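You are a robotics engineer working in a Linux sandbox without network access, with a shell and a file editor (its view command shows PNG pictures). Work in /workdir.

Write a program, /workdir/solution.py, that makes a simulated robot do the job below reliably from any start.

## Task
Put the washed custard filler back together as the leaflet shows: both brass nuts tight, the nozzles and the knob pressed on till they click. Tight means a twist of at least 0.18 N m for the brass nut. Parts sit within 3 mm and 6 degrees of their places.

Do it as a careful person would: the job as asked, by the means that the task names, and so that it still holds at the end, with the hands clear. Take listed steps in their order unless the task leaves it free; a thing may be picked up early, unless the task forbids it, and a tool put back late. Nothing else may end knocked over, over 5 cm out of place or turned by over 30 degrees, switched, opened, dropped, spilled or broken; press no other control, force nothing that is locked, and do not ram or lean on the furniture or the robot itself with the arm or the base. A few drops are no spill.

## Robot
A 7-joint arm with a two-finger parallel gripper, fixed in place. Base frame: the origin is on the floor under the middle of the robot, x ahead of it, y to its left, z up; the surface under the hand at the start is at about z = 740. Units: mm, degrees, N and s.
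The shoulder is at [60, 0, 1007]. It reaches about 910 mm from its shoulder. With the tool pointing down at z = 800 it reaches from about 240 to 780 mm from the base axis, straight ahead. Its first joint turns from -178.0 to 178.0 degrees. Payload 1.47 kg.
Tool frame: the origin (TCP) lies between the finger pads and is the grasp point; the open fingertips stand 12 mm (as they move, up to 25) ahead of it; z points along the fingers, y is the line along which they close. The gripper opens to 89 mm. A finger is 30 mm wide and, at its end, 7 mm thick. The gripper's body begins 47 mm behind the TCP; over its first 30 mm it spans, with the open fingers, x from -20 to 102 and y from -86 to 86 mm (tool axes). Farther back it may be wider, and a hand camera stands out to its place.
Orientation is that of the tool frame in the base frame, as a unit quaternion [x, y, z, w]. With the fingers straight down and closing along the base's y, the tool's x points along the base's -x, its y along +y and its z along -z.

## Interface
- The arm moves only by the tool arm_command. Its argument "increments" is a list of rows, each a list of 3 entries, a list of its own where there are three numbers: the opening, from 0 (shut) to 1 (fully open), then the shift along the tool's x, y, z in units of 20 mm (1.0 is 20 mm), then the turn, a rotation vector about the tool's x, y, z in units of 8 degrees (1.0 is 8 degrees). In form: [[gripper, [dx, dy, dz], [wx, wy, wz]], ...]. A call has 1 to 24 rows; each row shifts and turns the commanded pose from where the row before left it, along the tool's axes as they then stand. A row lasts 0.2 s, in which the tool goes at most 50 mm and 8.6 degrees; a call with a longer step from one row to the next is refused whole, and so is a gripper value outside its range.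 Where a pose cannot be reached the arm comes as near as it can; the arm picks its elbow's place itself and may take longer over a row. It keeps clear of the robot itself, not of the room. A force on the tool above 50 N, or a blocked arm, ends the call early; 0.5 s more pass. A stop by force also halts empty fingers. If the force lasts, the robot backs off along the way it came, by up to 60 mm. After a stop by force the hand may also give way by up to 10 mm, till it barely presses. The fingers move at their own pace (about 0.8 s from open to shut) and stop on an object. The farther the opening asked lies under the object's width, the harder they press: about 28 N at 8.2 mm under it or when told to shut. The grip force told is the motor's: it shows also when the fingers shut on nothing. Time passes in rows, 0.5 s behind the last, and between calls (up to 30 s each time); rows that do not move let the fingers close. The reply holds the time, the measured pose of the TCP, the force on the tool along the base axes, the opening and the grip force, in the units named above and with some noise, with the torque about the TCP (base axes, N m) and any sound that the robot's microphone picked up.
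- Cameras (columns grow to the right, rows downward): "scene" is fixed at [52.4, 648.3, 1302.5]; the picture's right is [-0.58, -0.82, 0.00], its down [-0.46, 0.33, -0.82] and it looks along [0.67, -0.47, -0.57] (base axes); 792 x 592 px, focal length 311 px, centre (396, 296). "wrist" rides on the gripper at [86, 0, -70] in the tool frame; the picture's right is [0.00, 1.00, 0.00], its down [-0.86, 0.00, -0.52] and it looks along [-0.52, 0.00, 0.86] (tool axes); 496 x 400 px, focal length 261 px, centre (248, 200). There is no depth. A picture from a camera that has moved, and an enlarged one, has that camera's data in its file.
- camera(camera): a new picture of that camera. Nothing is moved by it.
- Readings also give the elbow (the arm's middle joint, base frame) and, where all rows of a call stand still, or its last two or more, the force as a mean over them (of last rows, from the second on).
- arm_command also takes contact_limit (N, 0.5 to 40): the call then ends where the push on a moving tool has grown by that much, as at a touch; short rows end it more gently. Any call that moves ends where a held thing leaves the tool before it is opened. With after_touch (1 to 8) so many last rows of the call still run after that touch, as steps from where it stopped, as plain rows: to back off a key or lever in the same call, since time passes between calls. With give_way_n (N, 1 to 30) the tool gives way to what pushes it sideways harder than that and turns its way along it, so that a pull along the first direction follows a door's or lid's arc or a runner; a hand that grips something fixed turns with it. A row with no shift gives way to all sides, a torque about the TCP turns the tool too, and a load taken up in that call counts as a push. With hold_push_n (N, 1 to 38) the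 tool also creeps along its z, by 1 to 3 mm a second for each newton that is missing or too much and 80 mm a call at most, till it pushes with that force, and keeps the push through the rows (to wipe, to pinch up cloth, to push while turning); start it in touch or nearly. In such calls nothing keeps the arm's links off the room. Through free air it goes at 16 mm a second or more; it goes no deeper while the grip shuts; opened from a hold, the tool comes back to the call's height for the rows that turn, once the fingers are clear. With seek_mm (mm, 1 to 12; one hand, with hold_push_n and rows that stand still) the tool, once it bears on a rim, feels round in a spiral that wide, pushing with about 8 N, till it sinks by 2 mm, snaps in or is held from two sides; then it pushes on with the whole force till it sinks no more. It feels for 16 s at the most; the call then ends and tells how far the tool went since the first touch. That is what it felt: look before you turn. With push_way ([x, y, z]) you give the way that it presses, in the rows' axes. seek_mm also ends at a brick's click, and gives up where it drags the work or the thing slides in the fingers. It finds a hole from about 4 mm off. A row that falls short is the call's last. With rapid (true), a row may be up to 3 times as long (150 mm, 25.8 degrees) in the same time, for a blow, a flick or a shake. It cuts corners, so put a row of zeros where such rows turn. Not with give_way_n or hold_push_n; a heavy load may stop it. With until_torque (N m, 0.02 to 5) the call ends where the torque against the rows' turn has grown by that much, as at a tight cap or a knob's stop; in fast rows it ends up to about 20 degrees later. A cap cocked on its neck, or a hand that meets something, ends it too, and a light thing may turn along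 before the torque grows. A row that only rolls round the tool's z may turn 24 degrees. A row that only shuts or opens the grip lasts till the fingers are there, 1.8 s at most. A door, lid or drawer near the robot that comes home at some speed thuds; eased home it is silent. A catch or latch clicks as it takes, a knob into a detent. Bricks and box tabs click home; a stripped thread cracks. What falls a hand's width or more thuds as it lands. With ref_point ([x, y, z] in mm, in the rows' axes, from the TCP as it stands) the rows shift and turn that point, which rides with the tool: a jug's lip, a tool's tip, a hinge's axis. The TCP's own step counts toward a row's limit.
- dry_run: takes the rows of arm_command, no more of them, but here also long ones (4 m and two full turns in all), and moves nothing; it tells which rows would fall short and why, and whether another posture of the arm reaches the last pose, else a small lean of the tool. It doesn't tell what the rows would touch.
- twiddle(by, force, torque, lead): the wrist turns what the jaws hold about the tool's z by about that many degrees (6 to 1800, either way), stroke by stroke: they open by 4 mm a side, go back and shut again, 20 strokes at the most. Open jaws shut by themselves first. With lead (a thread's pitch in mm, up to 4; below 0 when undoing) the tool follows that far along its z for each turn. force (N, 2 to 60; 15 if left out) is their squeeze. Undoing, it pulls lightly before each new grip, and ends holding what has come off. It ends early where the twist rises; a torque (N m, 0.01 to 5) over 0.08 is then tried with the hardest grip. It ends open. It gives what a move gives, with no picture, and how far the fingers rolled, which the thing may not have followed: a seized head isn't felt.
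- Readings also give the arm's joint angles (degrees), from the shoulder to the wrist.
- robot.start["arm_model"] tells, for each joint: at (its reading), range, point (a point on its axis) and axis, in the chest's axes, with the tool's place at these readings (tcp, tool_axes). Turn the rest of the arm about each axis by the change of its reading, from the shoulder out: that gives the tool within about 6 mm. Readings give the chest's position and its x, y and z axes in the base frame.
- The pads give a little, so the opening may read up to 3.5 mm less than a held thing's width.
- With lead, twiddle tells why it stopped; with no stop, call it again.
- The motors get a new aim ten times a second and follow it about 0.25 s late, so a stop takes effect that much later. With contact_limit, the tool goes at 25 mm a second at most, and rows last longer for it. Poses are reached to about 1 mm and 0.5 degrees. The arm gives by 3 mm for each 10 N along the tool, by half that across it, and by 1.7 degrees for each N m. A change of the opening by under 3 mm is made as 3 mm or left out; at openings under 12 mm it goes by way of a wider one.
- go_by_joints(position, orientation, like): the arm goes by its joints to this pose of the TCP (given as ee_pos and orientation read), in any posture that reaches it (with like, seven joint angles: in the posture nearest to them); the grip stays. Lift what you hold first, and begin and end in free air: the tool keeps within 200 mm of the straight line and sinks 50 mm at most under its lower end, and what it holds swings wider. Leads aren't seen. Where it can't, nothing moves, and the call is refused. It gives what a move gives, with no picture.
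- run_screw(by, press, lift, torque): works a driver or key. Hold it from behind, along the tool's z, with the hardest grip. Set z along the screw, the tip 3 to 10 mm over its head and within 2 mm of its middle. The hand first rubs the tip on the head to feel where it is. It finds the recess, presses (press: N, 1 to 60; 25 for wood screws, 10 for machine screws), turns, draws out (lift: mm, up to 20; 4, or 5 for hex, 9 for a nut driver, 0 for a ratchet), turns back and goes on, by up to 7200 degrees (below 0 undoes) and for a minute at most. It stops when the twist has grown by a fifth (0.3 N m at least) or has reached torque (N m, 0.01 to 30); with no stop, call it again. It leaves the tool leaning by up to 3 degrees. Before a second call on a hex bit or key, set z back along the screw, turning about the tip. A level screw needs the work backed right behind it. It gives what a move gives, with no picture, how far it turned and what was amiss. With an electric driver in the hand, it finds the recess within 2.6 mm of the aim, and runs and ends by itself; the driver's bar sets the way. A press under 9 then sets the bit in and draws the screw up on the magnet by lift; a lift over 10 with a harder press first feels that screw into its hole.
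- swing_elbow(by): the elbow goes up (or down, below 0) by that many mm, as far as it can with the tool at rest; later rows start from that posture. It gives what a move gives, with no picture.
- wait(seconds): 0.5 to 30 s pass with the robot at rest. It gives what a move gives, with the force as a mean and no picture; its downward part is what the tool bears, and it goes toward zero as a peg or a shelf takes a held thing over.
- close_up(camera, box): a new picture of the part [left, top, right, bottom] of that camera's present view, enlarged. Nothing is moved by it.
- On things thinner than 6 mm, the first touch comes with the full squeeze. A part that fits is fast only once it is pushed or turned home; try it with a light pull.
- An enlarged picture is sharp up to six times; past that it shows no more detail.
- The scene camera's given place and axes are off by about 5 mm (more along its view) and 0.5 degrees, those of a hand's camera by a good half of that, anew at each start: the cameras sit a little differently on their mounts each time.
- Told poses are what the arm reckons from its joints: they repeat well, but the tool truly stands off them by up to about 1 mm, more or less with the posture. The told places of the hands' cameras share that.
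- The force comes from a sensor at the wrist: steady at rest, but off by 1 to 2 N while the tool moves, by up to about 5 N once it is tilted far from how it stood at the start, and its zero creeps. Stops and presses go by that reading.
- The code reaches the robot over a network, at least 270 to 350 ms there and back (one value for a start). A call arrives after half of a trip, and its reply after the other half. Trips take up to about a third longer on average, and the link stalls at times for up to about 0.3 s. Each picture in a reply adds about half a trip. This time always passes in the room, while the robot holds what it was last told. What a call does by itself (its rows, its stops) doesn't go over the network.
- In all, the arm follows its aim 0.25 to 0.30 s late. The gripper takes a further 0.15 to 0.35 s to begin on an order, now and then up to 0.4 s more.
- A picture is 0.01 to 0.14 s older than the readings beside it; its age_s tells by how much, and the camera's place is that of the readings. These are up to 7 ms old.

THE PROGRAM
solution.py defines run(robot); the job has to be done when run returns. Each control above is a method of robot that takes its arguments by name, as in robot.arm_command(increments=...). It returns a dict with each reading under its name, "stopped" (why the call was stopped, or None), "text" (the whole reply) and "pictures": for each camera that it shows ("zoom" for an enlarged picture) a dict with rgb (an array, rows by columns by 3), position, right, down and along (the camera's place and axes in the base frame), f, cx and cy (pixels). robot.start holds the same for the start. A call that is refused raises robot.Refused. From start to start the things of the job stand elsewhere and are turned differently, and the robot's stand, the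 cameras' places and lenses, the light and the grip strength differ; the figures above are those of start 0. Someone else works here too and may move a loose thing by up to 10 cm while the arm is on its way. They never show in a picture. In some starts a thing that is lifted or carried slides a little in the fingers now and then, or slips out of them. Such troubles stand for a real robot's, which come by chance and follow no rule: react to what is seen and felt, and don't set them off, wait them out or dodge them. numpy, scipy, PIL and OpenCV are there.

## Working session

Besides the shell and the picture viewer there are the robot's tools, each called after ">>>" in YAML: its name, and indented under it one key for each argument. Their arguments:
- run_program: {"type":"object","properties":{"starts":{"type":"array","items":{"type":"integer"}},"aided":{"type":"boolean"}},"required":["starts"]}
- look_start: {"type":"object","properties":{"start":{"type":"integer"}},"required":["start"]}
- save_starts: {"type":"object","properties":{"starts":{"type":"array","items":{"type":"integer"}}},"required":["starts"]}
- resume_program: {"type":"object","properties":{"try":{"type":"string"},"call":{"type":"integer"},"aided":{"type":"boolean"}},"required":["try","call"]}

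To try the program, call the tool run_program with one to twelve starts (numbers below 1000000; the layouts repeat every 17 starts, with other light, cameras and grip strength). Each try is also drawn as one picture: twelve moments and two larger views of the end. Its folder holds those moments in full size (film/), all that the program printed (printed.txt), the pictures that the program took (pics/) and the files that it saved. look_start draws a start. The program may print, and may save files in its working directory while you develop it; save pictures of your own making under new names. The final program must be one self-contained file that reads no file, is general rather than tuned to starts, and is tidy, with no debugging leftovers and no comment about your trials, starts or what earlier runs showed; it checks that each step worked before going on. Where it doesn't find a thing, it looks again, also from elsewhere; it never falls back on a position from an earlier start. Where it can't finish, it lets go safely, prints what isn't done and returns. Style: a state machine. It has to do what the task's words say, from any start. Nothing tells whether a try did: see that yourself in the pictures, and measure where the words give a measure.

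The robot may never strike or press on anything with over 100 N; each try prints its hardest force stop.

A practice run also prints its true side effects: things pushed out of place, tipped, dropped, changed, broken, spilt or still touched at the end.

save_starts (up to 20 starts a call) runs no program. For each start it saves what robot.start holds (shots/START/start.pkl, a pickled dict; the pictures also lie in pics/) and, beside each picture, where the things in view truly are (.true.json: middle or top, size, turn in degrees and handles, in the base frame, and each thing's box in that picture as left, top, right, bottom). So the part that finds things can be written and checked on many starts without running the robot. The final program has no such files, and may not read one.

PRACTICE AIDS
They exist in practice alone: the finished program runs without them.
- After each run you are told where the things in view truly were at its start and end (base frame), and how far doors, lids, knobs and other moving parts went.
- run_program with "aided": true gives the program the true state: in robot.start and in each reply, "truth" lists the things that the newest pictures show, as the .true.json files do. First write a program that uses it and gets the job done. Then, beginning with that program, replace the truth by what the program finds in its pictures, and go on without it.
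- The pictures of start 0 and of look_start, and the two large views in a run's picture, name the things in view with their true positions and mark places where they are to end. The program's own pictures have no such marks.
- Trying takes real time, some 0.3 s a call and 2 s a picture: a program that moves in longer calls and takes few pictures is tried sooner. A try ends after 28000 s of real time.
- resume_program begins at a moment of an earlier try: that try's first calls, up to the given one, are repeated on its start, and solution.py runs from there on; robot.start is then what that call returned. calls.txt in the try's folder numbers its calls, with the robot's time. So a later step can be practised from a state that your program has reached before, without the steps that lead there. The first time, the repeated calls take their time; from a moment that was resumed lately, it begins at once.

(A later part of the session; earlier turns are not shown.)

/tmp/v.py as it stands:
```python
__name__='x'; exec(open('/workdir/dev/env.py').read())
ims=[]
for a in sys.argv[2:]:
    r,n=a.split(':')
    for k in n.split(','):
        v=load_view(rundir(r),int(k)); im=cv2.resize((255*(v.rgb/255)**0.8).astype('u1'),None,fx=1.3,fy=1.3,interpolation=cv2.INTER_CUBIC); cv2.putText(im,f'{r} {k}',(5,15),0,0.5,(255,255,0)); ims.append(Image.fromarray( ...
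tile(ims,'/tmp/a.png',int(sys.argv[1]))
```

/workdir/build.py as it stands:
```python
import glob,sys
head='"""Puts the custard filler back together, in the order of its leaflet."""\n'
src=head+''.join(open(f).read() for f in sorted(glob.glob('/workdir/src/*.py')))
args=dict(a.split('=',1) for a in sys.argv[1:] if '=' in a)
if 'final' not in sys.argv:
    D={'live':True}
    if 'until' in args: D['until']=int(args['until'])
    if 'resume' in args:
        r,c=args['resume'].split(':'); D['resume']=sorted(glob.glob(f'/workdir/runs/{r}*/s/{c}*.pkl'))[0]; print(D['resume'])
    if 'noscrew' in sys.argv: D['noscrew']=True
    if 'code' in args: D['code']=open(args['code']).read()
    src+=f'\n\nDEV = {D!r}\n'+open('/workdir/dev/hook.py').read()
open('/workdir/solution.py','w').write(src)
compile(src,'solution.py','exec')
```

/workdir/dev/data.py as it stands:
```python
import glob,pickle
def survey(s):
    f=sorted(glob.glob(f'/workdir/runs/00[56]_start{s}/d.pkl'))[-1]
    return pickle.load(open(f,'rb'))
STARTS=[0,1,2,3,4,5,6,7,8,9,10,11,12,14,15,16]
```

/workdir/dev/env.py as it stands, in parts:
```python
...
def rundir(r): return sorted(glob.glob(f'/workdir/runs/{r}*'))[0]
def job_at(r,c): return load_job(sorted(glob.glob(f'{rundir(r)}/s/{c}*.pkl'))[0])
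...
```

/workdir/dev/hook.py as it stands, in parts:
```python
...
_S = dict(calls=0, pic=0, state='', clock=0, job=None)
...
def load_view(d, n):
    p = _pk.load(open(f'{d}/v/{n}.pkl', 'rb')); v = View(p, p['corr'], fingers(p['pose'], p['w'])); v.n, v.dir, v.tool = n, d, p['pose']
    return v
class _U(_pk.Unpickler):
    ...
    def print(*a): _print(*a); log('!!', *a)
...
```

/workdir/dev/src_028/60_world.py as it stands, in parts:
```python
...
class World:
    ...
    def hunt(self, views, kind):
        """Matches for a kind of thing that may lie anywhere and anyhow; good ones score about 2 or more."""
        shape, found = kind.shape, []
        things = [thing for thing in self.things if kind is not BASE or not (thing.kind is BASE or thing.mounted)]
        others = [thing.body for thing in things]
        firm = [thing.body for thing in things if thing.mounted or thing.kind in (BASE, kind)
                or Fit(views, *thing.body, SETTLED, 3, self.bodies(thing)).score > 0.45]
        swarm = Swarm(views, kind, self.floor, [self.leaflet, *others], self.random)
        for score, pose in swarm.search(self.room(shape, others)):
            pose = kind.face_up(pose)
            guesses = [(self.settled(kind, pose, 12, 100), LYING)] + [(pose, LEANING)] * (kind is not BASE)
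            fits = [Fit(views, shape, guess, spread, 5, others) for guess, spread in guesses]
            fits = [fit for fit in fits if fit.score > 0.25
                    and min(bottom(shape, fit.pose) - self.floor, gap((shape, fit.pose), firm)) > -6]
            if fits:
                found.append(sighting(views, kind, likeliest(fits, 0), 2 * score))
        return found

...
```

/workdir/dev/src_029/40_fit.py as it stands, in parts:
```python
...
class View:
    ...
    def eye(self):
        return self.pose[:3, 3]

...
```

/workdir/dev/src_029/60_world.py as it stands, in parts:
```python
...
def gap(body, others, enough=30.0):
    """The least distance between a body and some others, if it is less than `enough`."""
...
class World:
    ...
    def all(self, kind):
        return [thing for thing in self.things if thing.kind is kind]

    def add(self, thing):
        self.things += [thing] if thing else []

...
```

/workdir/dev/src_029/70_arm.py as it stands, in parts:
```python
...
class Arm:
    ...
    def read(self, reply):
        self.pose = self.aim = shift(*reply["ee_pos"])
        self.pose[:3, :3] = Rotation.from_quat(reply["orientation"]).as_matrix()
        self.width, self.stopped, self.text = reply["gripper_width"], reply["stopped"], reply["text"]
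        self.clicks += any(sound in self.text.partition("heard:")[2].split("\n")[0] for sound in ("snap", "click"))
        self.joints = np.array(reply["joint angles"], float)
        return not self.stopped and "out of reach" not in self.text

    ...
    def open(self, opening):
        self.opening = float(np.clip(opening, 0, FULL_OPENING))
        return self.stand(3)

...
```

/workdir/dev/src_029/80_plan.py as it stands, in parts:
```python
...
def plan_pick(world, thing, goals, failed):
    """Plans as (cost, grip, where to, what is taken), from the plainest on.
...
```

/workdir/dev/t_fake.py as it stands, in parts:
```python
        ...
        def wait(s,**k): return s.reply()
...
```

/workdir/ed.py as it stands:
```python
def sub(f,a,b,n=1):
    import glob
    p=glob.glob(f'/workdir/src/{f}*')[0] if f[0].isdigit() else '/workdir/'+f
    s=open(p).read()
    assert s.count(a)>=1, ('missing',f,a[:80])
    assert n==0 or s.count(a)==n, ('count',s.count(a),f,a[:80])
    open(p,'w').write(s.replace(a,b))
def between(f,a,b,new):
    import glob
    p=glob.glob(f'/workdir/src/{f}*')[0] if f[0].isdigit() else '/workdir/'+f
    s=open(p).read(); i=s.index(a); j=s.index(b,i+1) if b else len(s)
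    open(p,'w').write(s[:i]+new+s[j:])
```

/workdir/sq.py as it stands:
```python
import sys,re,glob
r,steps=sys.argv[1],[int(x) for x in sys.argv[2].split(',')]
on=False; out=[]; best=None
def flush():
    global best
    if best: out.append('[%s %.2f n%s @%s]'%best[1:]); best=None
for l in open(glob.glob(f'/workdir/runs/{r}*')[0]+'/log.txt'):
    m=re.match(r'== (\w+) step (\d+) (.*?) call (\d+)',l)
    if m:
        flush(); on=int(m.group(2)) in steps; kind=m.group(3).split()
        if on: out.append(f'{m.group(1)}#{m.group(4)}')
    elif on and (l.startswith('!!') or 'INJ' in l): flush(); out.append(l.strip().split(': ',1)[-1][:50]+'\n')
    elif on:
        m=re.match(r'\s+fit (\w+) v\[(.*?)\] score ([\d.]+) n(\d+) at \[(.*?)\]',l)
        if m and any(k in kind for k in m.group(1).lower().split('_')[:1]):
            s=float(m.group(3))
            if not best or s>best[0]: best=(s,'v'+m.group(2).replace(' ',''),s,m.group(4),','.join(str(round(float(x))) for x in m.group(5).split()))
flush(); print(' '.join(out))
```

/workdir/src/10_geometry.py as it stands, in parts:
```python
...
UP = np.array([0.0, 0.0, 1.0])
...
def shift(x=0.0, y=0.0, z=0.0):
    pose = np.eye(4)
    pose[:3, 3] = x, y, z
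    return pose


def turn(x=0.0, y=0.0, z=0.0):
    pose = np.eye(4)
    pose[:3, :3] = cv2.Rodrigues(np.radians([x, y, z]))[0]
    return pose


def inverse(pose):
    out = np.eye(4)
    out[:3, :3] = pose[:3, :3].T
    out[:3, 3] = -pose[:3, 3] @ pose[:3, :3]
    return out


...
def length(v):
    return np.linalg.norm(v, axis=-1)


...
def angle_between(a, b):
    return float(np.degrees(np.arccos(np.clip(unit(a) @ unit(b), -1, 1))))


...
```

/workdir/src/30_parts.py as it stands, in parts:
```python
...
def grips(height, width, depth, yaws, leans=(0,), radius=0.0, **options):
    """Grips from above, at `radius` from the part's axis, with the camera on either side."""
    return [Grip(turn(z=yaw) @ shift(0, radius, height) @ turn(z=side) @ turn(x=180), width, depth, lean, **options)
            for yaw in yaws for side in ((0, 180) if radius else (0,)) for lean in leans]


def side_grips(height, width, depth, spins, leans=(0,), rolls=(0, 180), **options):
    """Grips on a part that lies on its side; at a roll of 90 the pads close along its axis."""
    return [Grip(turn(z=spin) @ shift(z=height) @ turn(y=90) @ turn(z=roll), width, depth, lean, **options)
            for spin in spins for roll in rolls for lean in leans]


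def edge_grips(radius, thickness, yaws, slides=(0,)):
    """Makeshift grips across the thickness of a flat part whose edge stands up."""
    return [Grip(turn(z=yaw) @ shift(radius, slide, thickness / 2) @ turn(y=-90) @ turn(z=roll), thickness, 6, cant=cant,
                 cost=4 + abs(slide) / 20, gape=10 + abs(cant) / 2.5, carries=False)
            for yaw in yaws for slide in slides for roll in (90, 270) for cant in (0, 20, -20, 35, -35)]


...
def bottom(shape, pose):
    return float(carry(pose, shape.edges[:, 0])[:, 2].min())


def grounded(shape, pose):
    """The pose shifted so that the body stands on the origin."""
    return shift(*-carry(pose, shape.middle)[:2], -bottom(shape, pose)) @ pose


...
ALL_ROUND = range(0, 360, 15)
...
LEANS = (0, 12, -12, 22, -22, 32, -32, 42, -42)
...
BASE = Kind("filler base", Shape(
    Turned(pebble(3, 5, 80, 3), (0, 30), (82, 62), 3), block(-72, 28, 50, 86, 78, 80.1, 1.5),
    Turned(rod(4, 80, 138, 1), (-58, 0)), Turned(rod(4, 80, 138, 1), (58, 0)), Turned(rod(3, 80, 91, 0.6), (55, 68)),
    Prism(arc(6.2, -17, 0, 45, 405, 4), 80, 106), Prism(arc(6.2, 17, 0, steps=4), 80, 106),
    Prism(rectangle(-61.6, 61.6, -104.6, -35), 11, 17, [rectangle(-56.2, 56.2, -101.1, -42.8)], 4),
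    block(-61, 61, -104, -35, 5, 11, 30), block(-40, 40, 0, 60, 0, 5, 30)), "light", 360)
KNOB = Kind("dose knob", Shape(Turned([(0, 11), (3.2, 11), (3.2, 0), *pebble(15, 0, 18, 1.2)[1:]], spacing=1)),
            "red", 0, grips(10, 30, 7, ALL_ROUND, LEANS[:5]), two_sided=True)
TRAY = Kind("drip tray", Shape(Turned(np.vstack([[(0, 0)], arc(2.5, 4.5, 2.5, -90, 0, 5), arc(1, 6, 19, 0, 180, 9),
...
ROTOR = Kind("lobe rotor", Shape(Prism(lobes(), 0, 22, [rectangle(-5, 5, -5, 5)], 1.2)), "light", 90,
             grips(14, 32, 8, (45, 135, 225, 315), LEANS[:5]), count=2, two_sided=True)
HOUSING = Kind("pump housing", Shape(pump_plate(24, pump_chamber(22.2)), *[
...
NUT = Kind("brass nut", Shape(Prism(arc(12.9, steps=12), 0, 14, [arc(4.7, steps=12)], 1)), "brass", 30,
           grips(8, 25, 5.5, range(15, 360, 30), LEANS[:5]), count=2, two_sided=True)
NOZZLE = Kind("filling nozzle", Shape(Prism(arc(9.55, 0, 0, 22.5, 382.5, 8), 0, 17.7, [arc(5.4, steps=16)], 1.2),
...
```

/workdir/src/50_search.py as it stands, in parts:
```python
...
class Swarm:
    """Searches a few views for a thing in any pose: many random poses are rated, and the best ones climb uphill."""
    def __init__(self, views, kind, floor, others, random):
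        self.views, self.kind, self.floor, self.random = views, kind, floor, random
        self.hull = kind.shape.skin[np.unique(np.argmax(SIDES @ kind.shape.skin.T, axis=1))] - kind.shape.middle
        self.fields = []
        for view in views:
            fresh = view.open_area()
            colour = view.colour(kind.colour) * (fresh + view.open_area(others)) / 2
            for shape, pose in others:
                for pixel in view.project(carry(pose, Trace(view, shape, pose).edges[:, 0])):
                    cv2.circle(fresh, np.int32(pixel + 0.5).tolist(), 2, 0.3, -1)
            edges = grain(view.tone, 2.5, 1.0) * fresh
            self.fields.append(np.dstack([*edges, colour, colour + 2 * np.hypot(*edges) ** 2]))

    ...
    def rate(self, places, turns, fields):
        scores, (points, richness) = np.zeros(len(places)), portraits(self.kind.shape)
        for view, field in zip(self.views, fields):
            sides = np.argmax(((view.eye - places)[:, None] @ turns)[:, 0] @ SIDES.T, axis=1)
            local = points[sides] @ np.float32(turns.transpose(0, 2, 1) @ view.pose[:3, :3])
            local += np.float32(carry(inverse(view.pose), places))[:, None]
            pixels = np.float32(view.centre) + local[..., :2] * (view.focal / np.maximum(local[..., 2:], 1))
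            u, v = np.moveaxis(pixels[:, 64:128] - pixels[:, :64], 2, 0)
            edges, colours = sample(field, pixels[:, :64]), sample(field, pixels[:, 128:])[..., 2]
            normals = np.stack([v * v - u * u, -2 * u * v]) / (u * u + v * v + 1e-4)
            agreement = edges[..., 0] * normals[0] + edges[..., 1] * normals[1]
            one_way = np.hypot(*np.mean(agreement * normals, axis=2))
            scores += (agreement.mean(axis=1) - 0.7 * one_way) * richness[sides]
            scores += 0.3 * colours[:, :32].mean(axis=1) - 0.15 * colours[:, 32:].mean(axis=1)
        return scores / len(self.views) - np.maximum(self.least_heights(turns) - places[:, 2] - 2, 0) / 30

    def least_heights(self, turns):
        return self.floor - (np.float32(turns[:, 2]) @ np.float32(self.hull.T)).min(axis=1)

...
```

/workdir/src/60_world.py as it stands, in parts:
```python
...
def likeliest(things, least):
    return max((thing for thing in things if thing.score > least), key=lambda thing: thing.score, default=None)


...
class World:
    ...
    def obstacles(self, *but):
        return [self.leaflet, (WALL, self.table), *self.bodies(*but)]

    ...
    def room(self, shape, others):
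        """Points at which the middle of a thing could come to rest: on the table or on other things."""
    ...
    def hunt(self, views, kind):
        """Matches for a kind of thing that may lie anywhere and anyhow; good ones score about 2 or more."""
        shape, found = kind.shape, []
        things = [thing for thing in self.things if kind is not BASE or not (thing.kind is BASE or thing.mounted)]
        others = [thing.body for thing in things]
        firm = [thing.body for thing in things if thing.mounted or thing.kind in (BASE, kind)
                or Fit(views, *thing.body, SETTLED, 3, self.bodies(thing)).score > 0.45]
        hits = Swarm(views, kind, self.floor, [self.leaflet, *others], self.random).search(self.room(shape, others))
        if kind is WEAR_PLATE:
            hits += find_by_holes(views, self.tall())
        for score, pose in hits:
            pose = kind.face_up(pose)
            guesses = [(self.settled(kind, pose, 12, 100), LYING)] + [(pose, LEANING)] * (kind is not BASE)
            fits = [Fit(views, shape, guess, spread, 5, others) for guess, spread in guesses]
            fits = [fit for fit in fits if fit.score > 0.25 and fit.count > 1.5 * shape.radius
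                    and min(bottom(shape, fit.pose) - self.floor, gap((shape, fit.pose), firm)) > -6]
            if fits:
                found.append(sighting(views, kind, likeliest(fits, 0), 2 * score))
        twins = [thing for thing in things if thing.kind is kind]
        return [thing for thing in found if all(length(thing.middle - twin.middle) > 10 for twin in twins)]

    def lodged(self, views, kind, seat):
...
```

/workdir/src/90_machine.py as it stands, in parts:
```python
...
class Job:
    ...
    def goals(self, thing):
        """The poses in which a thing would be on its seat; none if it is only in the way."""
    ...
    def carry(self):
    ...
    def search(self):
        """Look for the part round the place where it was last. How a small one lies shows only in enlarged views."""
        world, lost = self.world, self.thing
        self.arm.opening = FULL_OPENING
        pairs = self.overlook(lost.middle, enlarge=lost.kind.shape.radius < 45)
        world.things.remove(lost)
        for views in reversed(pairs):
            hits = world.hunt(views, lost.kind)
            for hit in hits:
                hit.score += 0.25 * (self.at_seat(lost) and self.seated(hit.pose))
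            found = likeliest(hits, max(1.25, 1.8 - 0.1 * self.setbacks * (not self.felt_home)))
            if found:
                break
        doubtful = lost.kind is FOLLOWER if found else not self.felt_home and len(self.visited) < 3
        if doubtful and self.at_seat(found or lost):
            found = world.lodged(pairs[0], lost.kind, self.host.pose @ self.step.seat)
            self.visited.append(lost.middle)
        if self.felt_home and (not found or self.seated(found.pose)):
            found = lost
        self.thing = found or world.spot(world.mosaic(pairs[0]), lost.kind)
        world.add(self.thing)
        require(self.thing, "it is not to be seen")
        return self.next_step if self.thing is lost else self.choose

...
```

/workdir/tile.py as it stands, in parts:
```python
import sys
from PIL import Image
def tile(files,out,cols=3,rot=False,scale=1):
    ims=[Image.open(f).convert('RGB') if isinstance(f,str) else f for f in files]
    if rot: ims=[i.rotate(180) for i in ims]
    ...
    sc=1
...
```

```bash
cd /workdir && python3 sq.py 029_start89 9 | cut -c1-400 | head -4;  python3 sq.py 029_start96 8,9 | cut -c1-700 | head -8; python3 sq.py 029_start97 4 | cut -c1-400 | head -4; python3 /tmp/v.py 2 029_start89:752,756 029_start96:407,411 029_start97:225,229
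```

```text
choose#732 approach#732 [v735 0.73 n177 @364,404,746] pick#736 [v737 0.64 n173 @364,405,748] lift#739 [v741 0.78 n113 @366,403,787] carry#741 INJECTED route drop brass nut 19 21 from seat 0
 injected route drop
 recover#746 search#749 [v752,756 0.74 n246 @426,380,876] choose#757 approach#757 [v760 0.82 n128 @426,381,878] pick#761 [v762 0.78 n126 @426,380,877] lift#764 [v766 0.74 n113 @426,380,914] carry#766 align#768 [v769 0.75 n113 @508,298,903] insert#771 screw#774 next_step#776
choose#384 approach#384 [v387 0.70 n182 @238,464,746] pick#388 [v389 0.64 n172 @239,465,748] lift#391 [v393 0.74 n112 @237,464,787] carry#393 align#395 [v396 0.72 n111 @337,381,903] insert#398 INJECTED seat drop brass nut
 injected seat drop
 recover#401 search#404 [v408,412 0.87 n144 @264,418,748] choose#412 approach#412 [v416 0.77 n16 @264,418,749] pick#417 [v418 0.64 n44 @264,418,748] lift#420 [v422 0.69 n112 @265,417,787] carry#422 align#424 [v425 0.73 n112 @337,381,903] insert#427 screw#428 next_step#430 choose#430 approach#430 [v433 0.02 n172 @265,419,748] it is not where it was
 recover#433 search#436 [v440,444 0.58 n255 @319,423,754] choose#444 there is no way to grip it
 recover#444 search#447 [v451,455 0.90 n43 @336,380,870] choose#455 approach#455 [v458 0.79 n74 @338,381,875] pick#459 [v460 0.78 n122 @338,383,878] lift#462 [v464 0.75 n119 @337,383,915] carry#464 align#466 [v467 0.78 n118 @423,303,904] insert#469 screw#471 next_step#473
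choose#201 approach#201 [v204 0.85 n273 @78,495,751] pick#205 [v206 0.80 n255 @79,495,751] lift#208 [v210 0.73 n145 @80,494,789] carry#210 align#213 [v214 0.76 n145 @372,371,875] insert#216 INJECTED seat drop lobe rotor
 injected seat drop
 recover#219 search#222 [v226,230 0.73 n314 @345,393,838] choose#230 approach#230 [v233 0.94 n19 @344,394,837] pick#234 [v235 0.76 n46 @345,394,838] lift#237 [v239 0.72 n147 @345,392,876] carry#239 align#241 [v242 0.73 n147 @371,371,874] insert#244 it does not go onto its seat
 recover#246 [v249 0.79 n147 @373,373,882] carry#249 align#251 [v252 0.74 n148 @371,371,874] insert#254 release#258 verify#260 [v261 0.78 n218 @371,371,836] next_step#261
```

View /tmp/a.png

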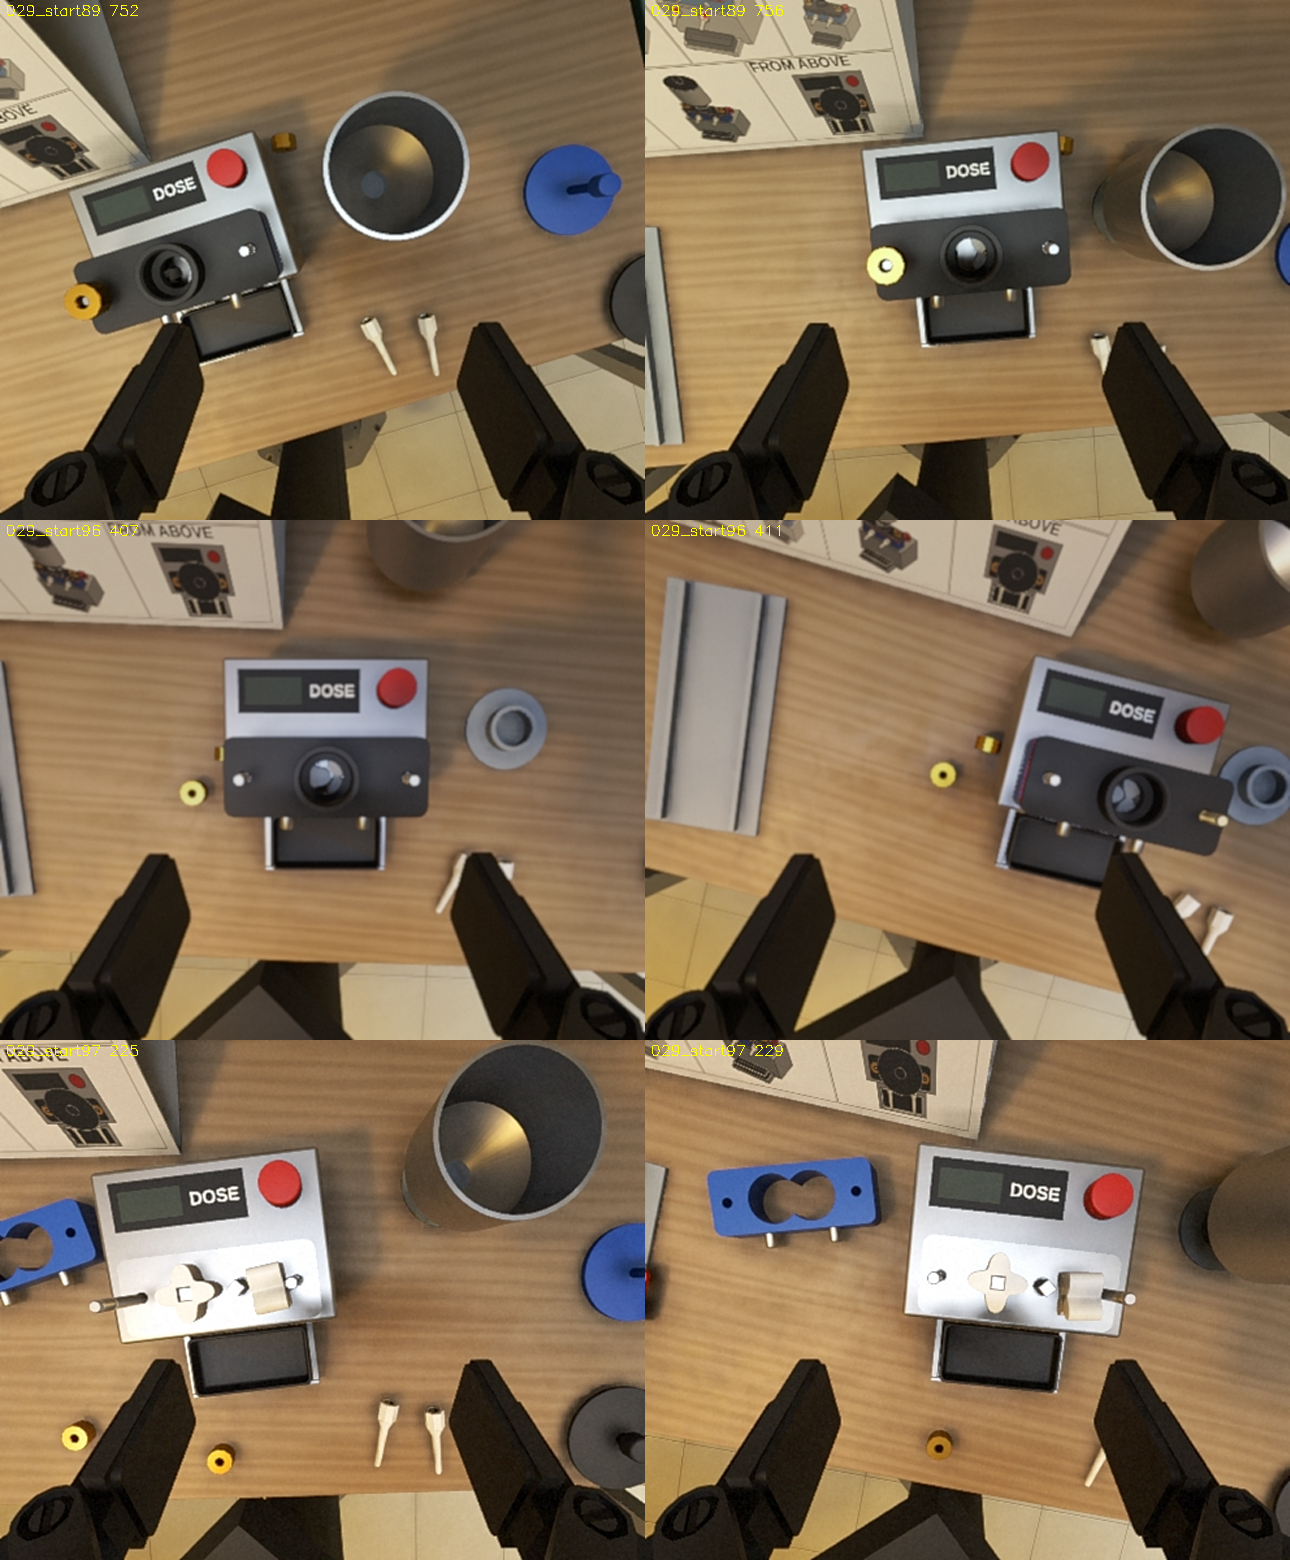

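```bash
cd /workdir && export OMP_NUM_THREADS=1 && cat > /tmp/e.py <<'EOF'
from ed import *
sub('50','''        self.fields = []
        for view in views:
            fresh''','''        self.twins = [carry(pose, shape.middle) for shape, pose in others if shape is kind.shape]
        self.fields = []
        for view in views:
            fresh''')
sub('50','''        return scores / len(self.views) - np.maximum(self.least_heights(turns) - places[:, 2] - 2, 0) / 30
''','''        sunk = np.maximum(self.least_heights(turns) - places[:, 2] - 2, 0)
        return scores / len(self.views) - sunk / 30 - self.taken(places)

    def taken(self, places):
        """Whether a known thing of the same kind is at these places."""
        return sum(length(places - twin) < 11 for twin in self.twins)
''')
sub('60','''        hits = Swarm(views, kind, self.floor, [self.leaflet, *others], self.random).search(self.room(shape, others))
''','''        swarm = Swarm(views, kind, self.floor, [self.leaflet, *others], self.random)
        hits = swarm.search(self.room(shape, others))
''')
sub('60','''        twins = [thing for thing in things if thing.kind is kind]
        return [thing for thing in found if all(length(thing.middle - twin.middle) > 10 for twin in twins)]
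''','''        return [thing for thing in found if not swarm.taken(thing.middle)]
''')
EOF
PYTHONPATH=. python3 /tmp/e.py; cat > /tmp/t.py <<'EOF'
__name__='x'; exec(open('/workdir/dev/env.py').read()); _S['state']='sweep'
for r,c,vs in (('029_start97','222_search',(225,226,229,230)),('029_start96','404_search',(407,408,411,412)),('029_start89','749_search',(752,753,756,757))):
    job=job_at(r,c); W=job.world; lost=job.thing; W.things.remove(lost); kind=lost.kind
    V=[load_view(rundir(r),n) for n in vs]; B=W.all(BASE)[0].pose
    allh=[]
    for views in ((V[1],V[3]),(V[0],V[2])):
        hits=sorted(W.hunt(views,kind),key=lambda t:-t.score); allh+=hits
        print(r,[(round(t.score,2),carry(inverse(B),t.middle).round(),(inverse(B)@t.pose)[:3,2]) for t in hits[:3]])
    t=likeliest(allh,0); W.add(t)
    for p in plan_pick(W,t,job.goals(t),[]): print(p[0], p[1] and (p[1].width,p[1].cost,(t.pose@p[1].tool)[:3,2]), p[2] is not None and (p[2][:3,3], p[2][2,:3]))
job=job_at('029_start96','444_choose'); W=job.world; t=job.thing; B=W.all(BASE)[0].pose
print(carry(inverse(B),t.middle),(inverse(B)@t.pose)[:3,2],t.score,gap(t.body,W.obstacles(t)))
EOF
python3 /tmp/t.py
```

```text
029_start97 [(np.float64(1.75), array([ 39.,  -3., 103.]), array([0.99, 0.1 , 0.  ])), (np.float64(1.44), array([ 38.,  -4., 104.]), array([-0.99, -0.1 ,  0.12])), (np.float64(1.28), array([ 38.,  -2., 105.]), array([-0.99, -0.1 ,  0.12]))]
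029_start97 [(np.float64(1.59), array([ 40.,  -2., 103.]), array([0.99, 0.11, 0.01])), (np.float64(1.55), array([ 38.,  -4., 103.]), array([ 0.99,  0.1 , -0.12])), (np.float64(1.47), array([ 40.,  -2., 103.]), array([-0.99, -0.11, -0.02]))]
inf None False
inf None False
4.869296862126402 (32, 2.5, array([-0.22,  0.14, -0.97])) (array([444.79, 248.01, 746.16]), array([-0.18,  0.18,  0.97]))
1.9161055420861954 (0, np.float64(1.9119266399441468), array([ 0., -0., -1.])) (array([290.94, 310.64, 842.51]), array([-0.71,  0.7 ,  0.  ]))
029_start96 [(np.float64(1.58), array([-101.,   16.,    8.]), array([-0.03, -1.  , -0.01]))]
029_start96 [(np.float64(1.62), array([57., 68., 92.]), array([-0.02, -0.08,  1.  ])), (np.float64(1.5), array([62., 65., 87.]), array([-0.5 ,  0.15,  0.85])), (np.float64(1.23), array([54., 67., 98.]), array([-0.6 ,  0.09,  0.79]))]
1.5914364349071115 (25, 0.0, array([ 0.07,  0.05, -1.  ])) (array([337.98, 382.22, 862.99]), array([-0.01,  0.  ,  1.  ]))
3.230064072411033 (25, 0.6, array([ 0.23,  0.19, -0.96])) (array([622.07, 326.9 , 740.88]), array([0., 0., 1.]))
1.6572564829839322 (25, 0.0, array([ 0.07,  0.05, -1.  ])) (array([622.07, 326.9 , 741.47]), array([0., 0., 1.]))
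7.089883625329354 (0, np.float64(2.687080315668547), array([-0.4 ,  0.14, -0.91])) (array([513.86, 276.86, 825.89]), array([-0.09, -0.02,  1.  ]))
029_start89 [(np.float64(1.24), array([ 54.,  67., 101.]), array([ 0.23, -0.37,  0.9 ])), (np.float64(1.2), array([ 57.,  65., 103.]), array([-0.38, -0.02,  0.92])), (np.float64(1.16), array([ 57.,  65., 102.]), array([-0.36, -0.01,  0.93]))]
029_start89 [(np.float64(1.37), array([104.,  94.,   7.]), array([-0.03, -0.24,  0.97])), (np.float64(1.31), array([104.,  95.,   9.]), array([-0.13, -0.36,  0.92])), (np.float64(1.27), array([103.,  93.,   7.]), array([0., 0., 1.]))]
inf None False
2.0835942060466945 (6.5, 0.0, array([ 0.2 ,  0.15, -0.97])) (array([537.12, 201.11, 740.42]), array([-0.,  0.,  1.]))
inf None False
inf None False
[-99.17  15.47  12.37] [0.04 1.   0.04] 1.877595264374449 1.5
```

```bash
cd /workdir && export OMP_NUM_THREADS=1 && cat > /tmp/e.py <<'EOF'
from ed import *
sub('50','''        self.twins = [carry(pose, shape.middle) for shape, pose in others if shape is kind.shape]
''','''        self.decoys = [carry(pose, shape.middle) for shape, pose in others if shape is kind.shape or shape.small]
''')
sub('50','''        """Whether a known thing of the same kind is at these places."""
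        return sum(length(places - twin) < 11 for twin in self.twins)
''','''        """Whether a known thing that might pass for the one sought is at these places."""
        return sum(length(places - decoy) < 11 for decoy in self.decoys)
''')
sub('90','enlarge=lost.kind.shape.radius < 45','enlarge=lost.kind.shape.small')
sub('30','''            "red", 0, grips(10, 30, 7, ALL_ROUND, LEANS[:5]), two_sided=True)''','''            "red", 0, grips(10, 30, 7, ALL_ROUND, LEANS[:5]), end_grips(18), two_sided=True)''')
sub('30','''grips(14, 32, 8, (45, 135, 225, 315), LEANS[:5]), count=2''','''grips(14, 32, 8, (45, 135, 225, 315), LEANS[:5]), end_grips(22), count=2''')
sub('30','''range(15, 360, 30), LEANS[:5]), count=2''','''range(15, 360, 30), LEANS[:5]), end_grips(14), count=2''')
sub('30','''def edge_grips(radius''','''def end_grips(height):
    """Makeshift grips across the ends of a short part that has rolled against something."""
    return side_grips(height / 2, height, -1, ALL_ROUND, rolls=(90, 270), cost=5, gape=10, carries=False)


def edge_grips(radius''')
EOF
PYTHONPATH=. python3 /tmp/e.py; grep -n "radius" src/20_solids.py
```

```text
4:def arc(radius, x=0.0, y=0.0, start=0.0, end=360.0, steps=48):
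6:    return np.stack([x + radius * np.cos(angles), y + radius * np.sin(angles)], axis=1)
88:    """A (radius, z) profile swept round a vertical axis, or round a rectangular core of half sizes `core`."""
99:        for i, (radius, z) in enumerate(profile):
101:            if radius > 0:
102:                (x0, y0), (x1, y1) = self.centre - self.core - radius, self.centre + self.core + radius
103:                points, out = walk(rectangle(x0, x1, y0, y1, radius, 25), spacing)
106:            if radius > 0 and abs(step[1]) > 0.9:
115:        radius = length(np.maximum(np.abs(points[..., :2] - self.centre) - self.core, 0))
116:        return self.section.distance(np.stack([radius, points[..., 2]], axis=-1))
149:        self.radius = length(points - self.middle).max()
```

```bash
cd /workdir && export OMP_NUM_THREADS=1 && cat > /tmp/e.py <<'EOF'
from ed import *
sub('20','''        self.radius = length(points - self.middle).max()
''','''        self.radius = length(points - self.middle).max()
        self.small = self.radius < 45
''')
EOF
PYTHONPATH=. python3 /tmp/e.py; cat > /tmp/t.py <<'EOF'
__name__='x'; exec(open('/workdir/dev/env.py').read()); _S['state']='sweep'
import os
pid=os.fork(); rng=np.random.default_rng(pid==0)
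for r,c in (('029_start96','404_search'),('029_start97','222_search'),('029_start92','65_search')):
    job=job_at(r,c); W=job.world; t=job.thing; B=W.all(BASE)[0].pose; kind=t.kind
    for i in range(9):
        side=[(1,0),(-1,0),(0,1),(0.9,-1),(-0.9,-1)][rng.integers(5)]
        att=turn(z=rng.choice([0,90,rng.uniform(0,180)]))@(turn(x=90)@turn(z=45) if i%3 else np.eye(4))
        p=np.array([0,30.])+rng.uniform(-40,40,2)*(side[1]>=0); g=rng.uniform(0.5,8)
        while True:
            t.pose=B@shift(*p)@grounded(kind.shape,att); p+=np.array(side)*1.
            if gap(t.body,[W.all(BASE)[0].body])>g: break
        if gap(t.body,W.obstacles(t))<0: continue
        t0=time.time()
        for k,pl in enumerate(plan_pick(W,t,job.goals(t),[])):
            if pl[1]: break
        print(kind.name,p.round(),att[:3,2],round(g,1),'->',k,round(pl[0],1),pl[1] and (pl[1].width,round(angle_between((pl[3].pose@pl[1].tool)[:3,2],-UP))),pl[3].kind.name,pl[1] and (round(bottom(pl[3].kind.shape,pl[2])-740,1),pl[2][2,:3]),round(time.time()-t0),flush=True)
if pid==0: os._exit(0)
os.wait()
EOF
python3 /tmp/t.py | sort
```

```text
brass nut [  7. 116.] [ 1. -0.  0.] 6.8 -> 3 3.2 (0, 0) brass nut (1.7, array([ 0.71,  0.7 , -0.  ])) 7
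brass nut [ 10. 114.] [0. 0. 1.] 5.1 -> 3 inf None brass nut None 7
brass nut [ 14. 109.] [ 0. -1.  0.] 5.1 -> 3 inf None brass nut None 7
brass nut [ 74. -52.] [ 1. -0.  0.] 3.4 -> 3 inf None brass nut None 7
brass nut [ 76. -54.] [ 1. -0.  0.] 5.4 -> 3 inf None brass nut None 6
brass nut [ 77. -56.] [ 0.12 -0.99  0.  ] 1.0 -> 3 3.7 (0, 25) brass nut (0.5, array([ 0.71,  0.71, -0.01])) 7
brass nut [ 82. -61.] [0.94 0.33 0.  ] 7.5 -> 2 16.5 (14, 60) brass nut (5.4, array([-0.17,  0.62,  0.77])) 3
brass nut [-102.   65.] [ 0. -1.  0.] 3.2 -> 2 12.5 (14, 45) brass nut (5.4, array([0.  , 0.64, 0.77])) 3
brass nut [-104.   -7.] [ 0.01 -1.    0.  ] 6.0 -> 2 12.0 (14, 15) brass nut (5.2, array([0.32, 0.56, 0.77])) 3
brass nut [-28. 112.] [0. 0. 1.] 2.8 -> 3 inf None brass nut None 9
brass nut [-72. -50.] [ 1. -0.  0.] 0.7 -> 3 inf None brass nut None 6
brass nut [-75. -53.] [0.99 0.12 0.  ] 2.8 -> 3 inf None brass nut None 7
brass nut [-79. -58.] [0. 0. 1.] 3.7 -> 3 3.5 (0, 25) brass nut (0.5, array([-0.  ,  0.01,  1.  ])) 10
brass nut [-80. -59.] [0. 0. 1.] 4.4 -> 3 4.6 (0, 25) brass nut (0.5, array([0.01, 0.  , 1.  ])) 8
brass nut [-83. -62.] [0. 0. 1.] 6.6 -> 3 2.9 (0, 25) brass nut (0.5, array([0.01, 0.  , 1.  ])) 10
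brass nut [102.   6.] [0. 0. 1.] 2.5 -> 3 5.0 (0, 25) brass nut (0.8, array([0.01, 0.  , 1.  ])) 10
brass nut [103.   3.] [0.99 0.13 0.  ] 7.8 -> 2 6.5 (25, 15) brass nut (1.1, array([0.18, 0.18, 0.97])) 3
brass nut [110.  68.] [ 0.77 -0.64  0.  ] 7.7 -> 3 1.8 (0, 0) brass nut (1.3, array([ 0.71,  0.7 , -0.  ])) 6
dose knob [ 11. 117.] [ 1. -0.  0.] 5.9 -> 2 12.3 (18, 0) dose knob (3.8, array([0.45, 0.45, 0.77])) 2
dose knob [ 29. 118.] [ 1. -0.  0.] 6.6 -> 2 12.3 (18, 0) dose knob (3.8, array([0.45, 0.45, 0.77])) 2
dose knob [ 34. 117.] [0. 0. 1.] 6.0 -> 2 5.6 (30, 0) dose knob (0.2, array([0., 0., 1.])) 7
dose knob [ 80. -59.] [0. 0. 1.] 2.4 -> 3 3.0 (0, 25) dose knob (-0.2, array([0., 0., 1.])) 13
dose knob [ 82. -61.] [ 0. -1.  0.] 3.9 -> 2 13.6 (30, 15) dose knob (2.5, array([0.43, 0.25, 0.87])) 4
dose knob [ 85. -64.] [ 0. -1.  0.] 6.4 -> 2 13.1 (30, 15) dose knob (2.5, array([0.43, 0.25, 0.87])) 4
dose knob [-104.   -0.] [ 0. -1.  0.] 2.7 -> 2 11.8 (18, 15) dose knob (3.6, array([0.32, 0.56, 0.77])) 4
dose knob [-105.   19.] [0. 0. 1.] 3.9 -> 1 5.1 (58, 0) pump housing (0.2, array([ 0., -0.,  1.])) 3
dose knob [-24. 115.] [ 1. -0.  0.] 2.9 -> 3 5.2 (0, 0) dose knob (0.5, array([ 0.71,  0.71, -0.  ])) 5
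dose knob [-76. -54.] [ 1. -0.  0.] 2.7 -> 3 5.5 (0, 25) dose knob (0.1, array([ 0.71,  0.71, -0.  ])) 5
dose knob [-86. -65.] [0. 0. 1.] 7.9 -> 3 2.2 (0, 0) dose knob (0.1, array([ 0., -0.,  1.])) 13
dose knob [-86. -66.] [ 0.45 -0.89  0.  ] 6.7 -> 3 1.6 (0, 0) dose knob (0.1, array([ 0.71,  0.71, -0.  ])) 9
dose knob [-98.  64.] [ 1. -0.  0.] 2.5 -> 3 7.6 (0, 0) dose knob (0.5, array([ 0.71,  0.71, -0.  ])) 6
dose knob [102.  -9.] [ 1. -0.  0.] 6.2 -> 2 6.1 (30, 15) dose knob (0.2, array([0.18, 0.18, 0.97])) 5
dose knob [104. -10.] [0. 0. 1.] 2.5 -> 0 4.4 (30, 22) dose knob (80.7, array([ 0., -0.,  1.])) 1
dose knob [107.  51.] [ 0. -1.  0.] 5.7 -> 2 11.1 (18, 15) dose knob (3.6, array([0.56, 0.32, 0.77])) 2
dose knob [96. 57.] [ 1. -0.  0.] 1.0 -> 2 6.7 (30, 15) dose knob (0.2, array([0.18, 0.18, 0.97])) 2
lobe rotor [ -5. 116.] [ 1. -0.  0.] 4.2 -> 2 12.1 (22, 1) lobe rotor (1.7, array([0.45, 0.45, 0.77])) 1
lobe rotor [ 20. 124.] [0. 0. 1.] 6.6 -> 3 1.4 (0, 0) lobe rotor (0.5, array([0.01, 0.  , 1.  ])) 4
lobe rotor [ 24. 108.] [ 0. -1.  0.] 0.9 -> 2 16.9 (32, 14) lobe rotor (5.1, array([0.5 , 0.5 , 0.71])) 1
lobe rotor [ 29. 112.] [ 0. -1.  0.] 4.0 -> 2 15.8 (32, 14) lobe rotor (5.1, array([0.5 , 0.5 , 0.71])) 2
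lobe rotor [ 30. 119.] [ 0.68 -0.73  0.  ] 3.0 -> 3 1.9 (0, 0) lobe rotor (0.5, array([ 0.71,  0.7 , -0.01])) 5
lobe rotor [ 90. -70.] [0. 0. 1.] 6.8 -> 2 6.8 (32, 1) lobe rotor (-0.4, array([0., 0., 1.])) 2
lobe rotor [-105.   20.] [ 0. -1.  0.] 2.9 -> 2 10.5 (22, 15) lobe rotor (0.1, array([0.32, 0.56, 0.77])) 1
lobe rotor [-110.   -3.] [0. 0. 1.] 6.7 -> 0 2.7 (32, 12) lobe rotor (85.1, array([0.01, 0.01, 1.  ])) 0
lobe rotor [-111.   -1.] [0.79 0.62 0.  ] 6.0 -> 3 2.4 (0, 0) lobe rotor (-0.5, array([0.71, 0.7 , 0.01])) 6
lobe rotor [-77. -56.] [ 1.   -0.01  0.  ] 3.6 -> 3 2.2 (0, 0) lobe rotor (-1.2, array([ 0.72,  0.7 , -0.  ])) 4
lobe rotor [-83. -62.] [ 0.59 -0.81  0.  ] 1.3 -> 2 11.0 (22, 45) lobe rotor (-0.4, array([0.  , 0.64, 0.77])) 1
lobe rotor [-84. -63.] [ 0. -1.  0.] 4.9 -> 2 11.9 (22, 60) lobe rotor (-0.4, array([-0.17,  0.62,  0.77])) 1
lobe rotor [-86. -66.] [ 0. -1.  0.] 7.7 -> 2 11.3 (22, 60) lobe rotor (-0.4, array([-0.17,  0.62,  0.77])) 2
lobe rotor [-91. -71.] [0. 0. 1.] 7.1 -> 2 6.4 (32, 1) lobe rotor (-0.4, array([0., 0., 1.])) 2
lobe rotor [104.   7.] [ 1. -0.  0.] 6.7 -> 3 4.6 (0, 0) lobe rotor (-0.9, array([ 0.72,  0.7 , -0.  ])) 3
lobe rotor [107.  54.] [0.62 0.78 0.  ] 1.9 -> 3 2.4 (0, 0) lobe rotor (-0.4, array([0.71, 0.7 , 0.01])) 3
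lobe rotor [111.  66.] [0. 0. 1.] 4.0 -> 3 2.8 (0, 0) lobe rotor (-0.3, array([0.01, 0.  , 1.  ])) 4
```

```bash
cd /workdir && export OMP_NUM_THREADS=1 && (timeout 500 python3 dev/t_fake.py "[13,10]" "[0]" 1 2>&1 | tail -8 | cut -c1-300); python3 build.py noscrew code=dev/inject3.py
```

```text
L13 seed 0 left 0 calls 452 pics 256 cpu 70 :: p tray/rub_in:bump -2;  plate/pick:bump -1
L10 seed 0 left 0 calls 352 pics 199 cpu 73 :: p tray/rub_in:bump -1;  plate/pick:bump -1;  plate/pick:bump -1
```

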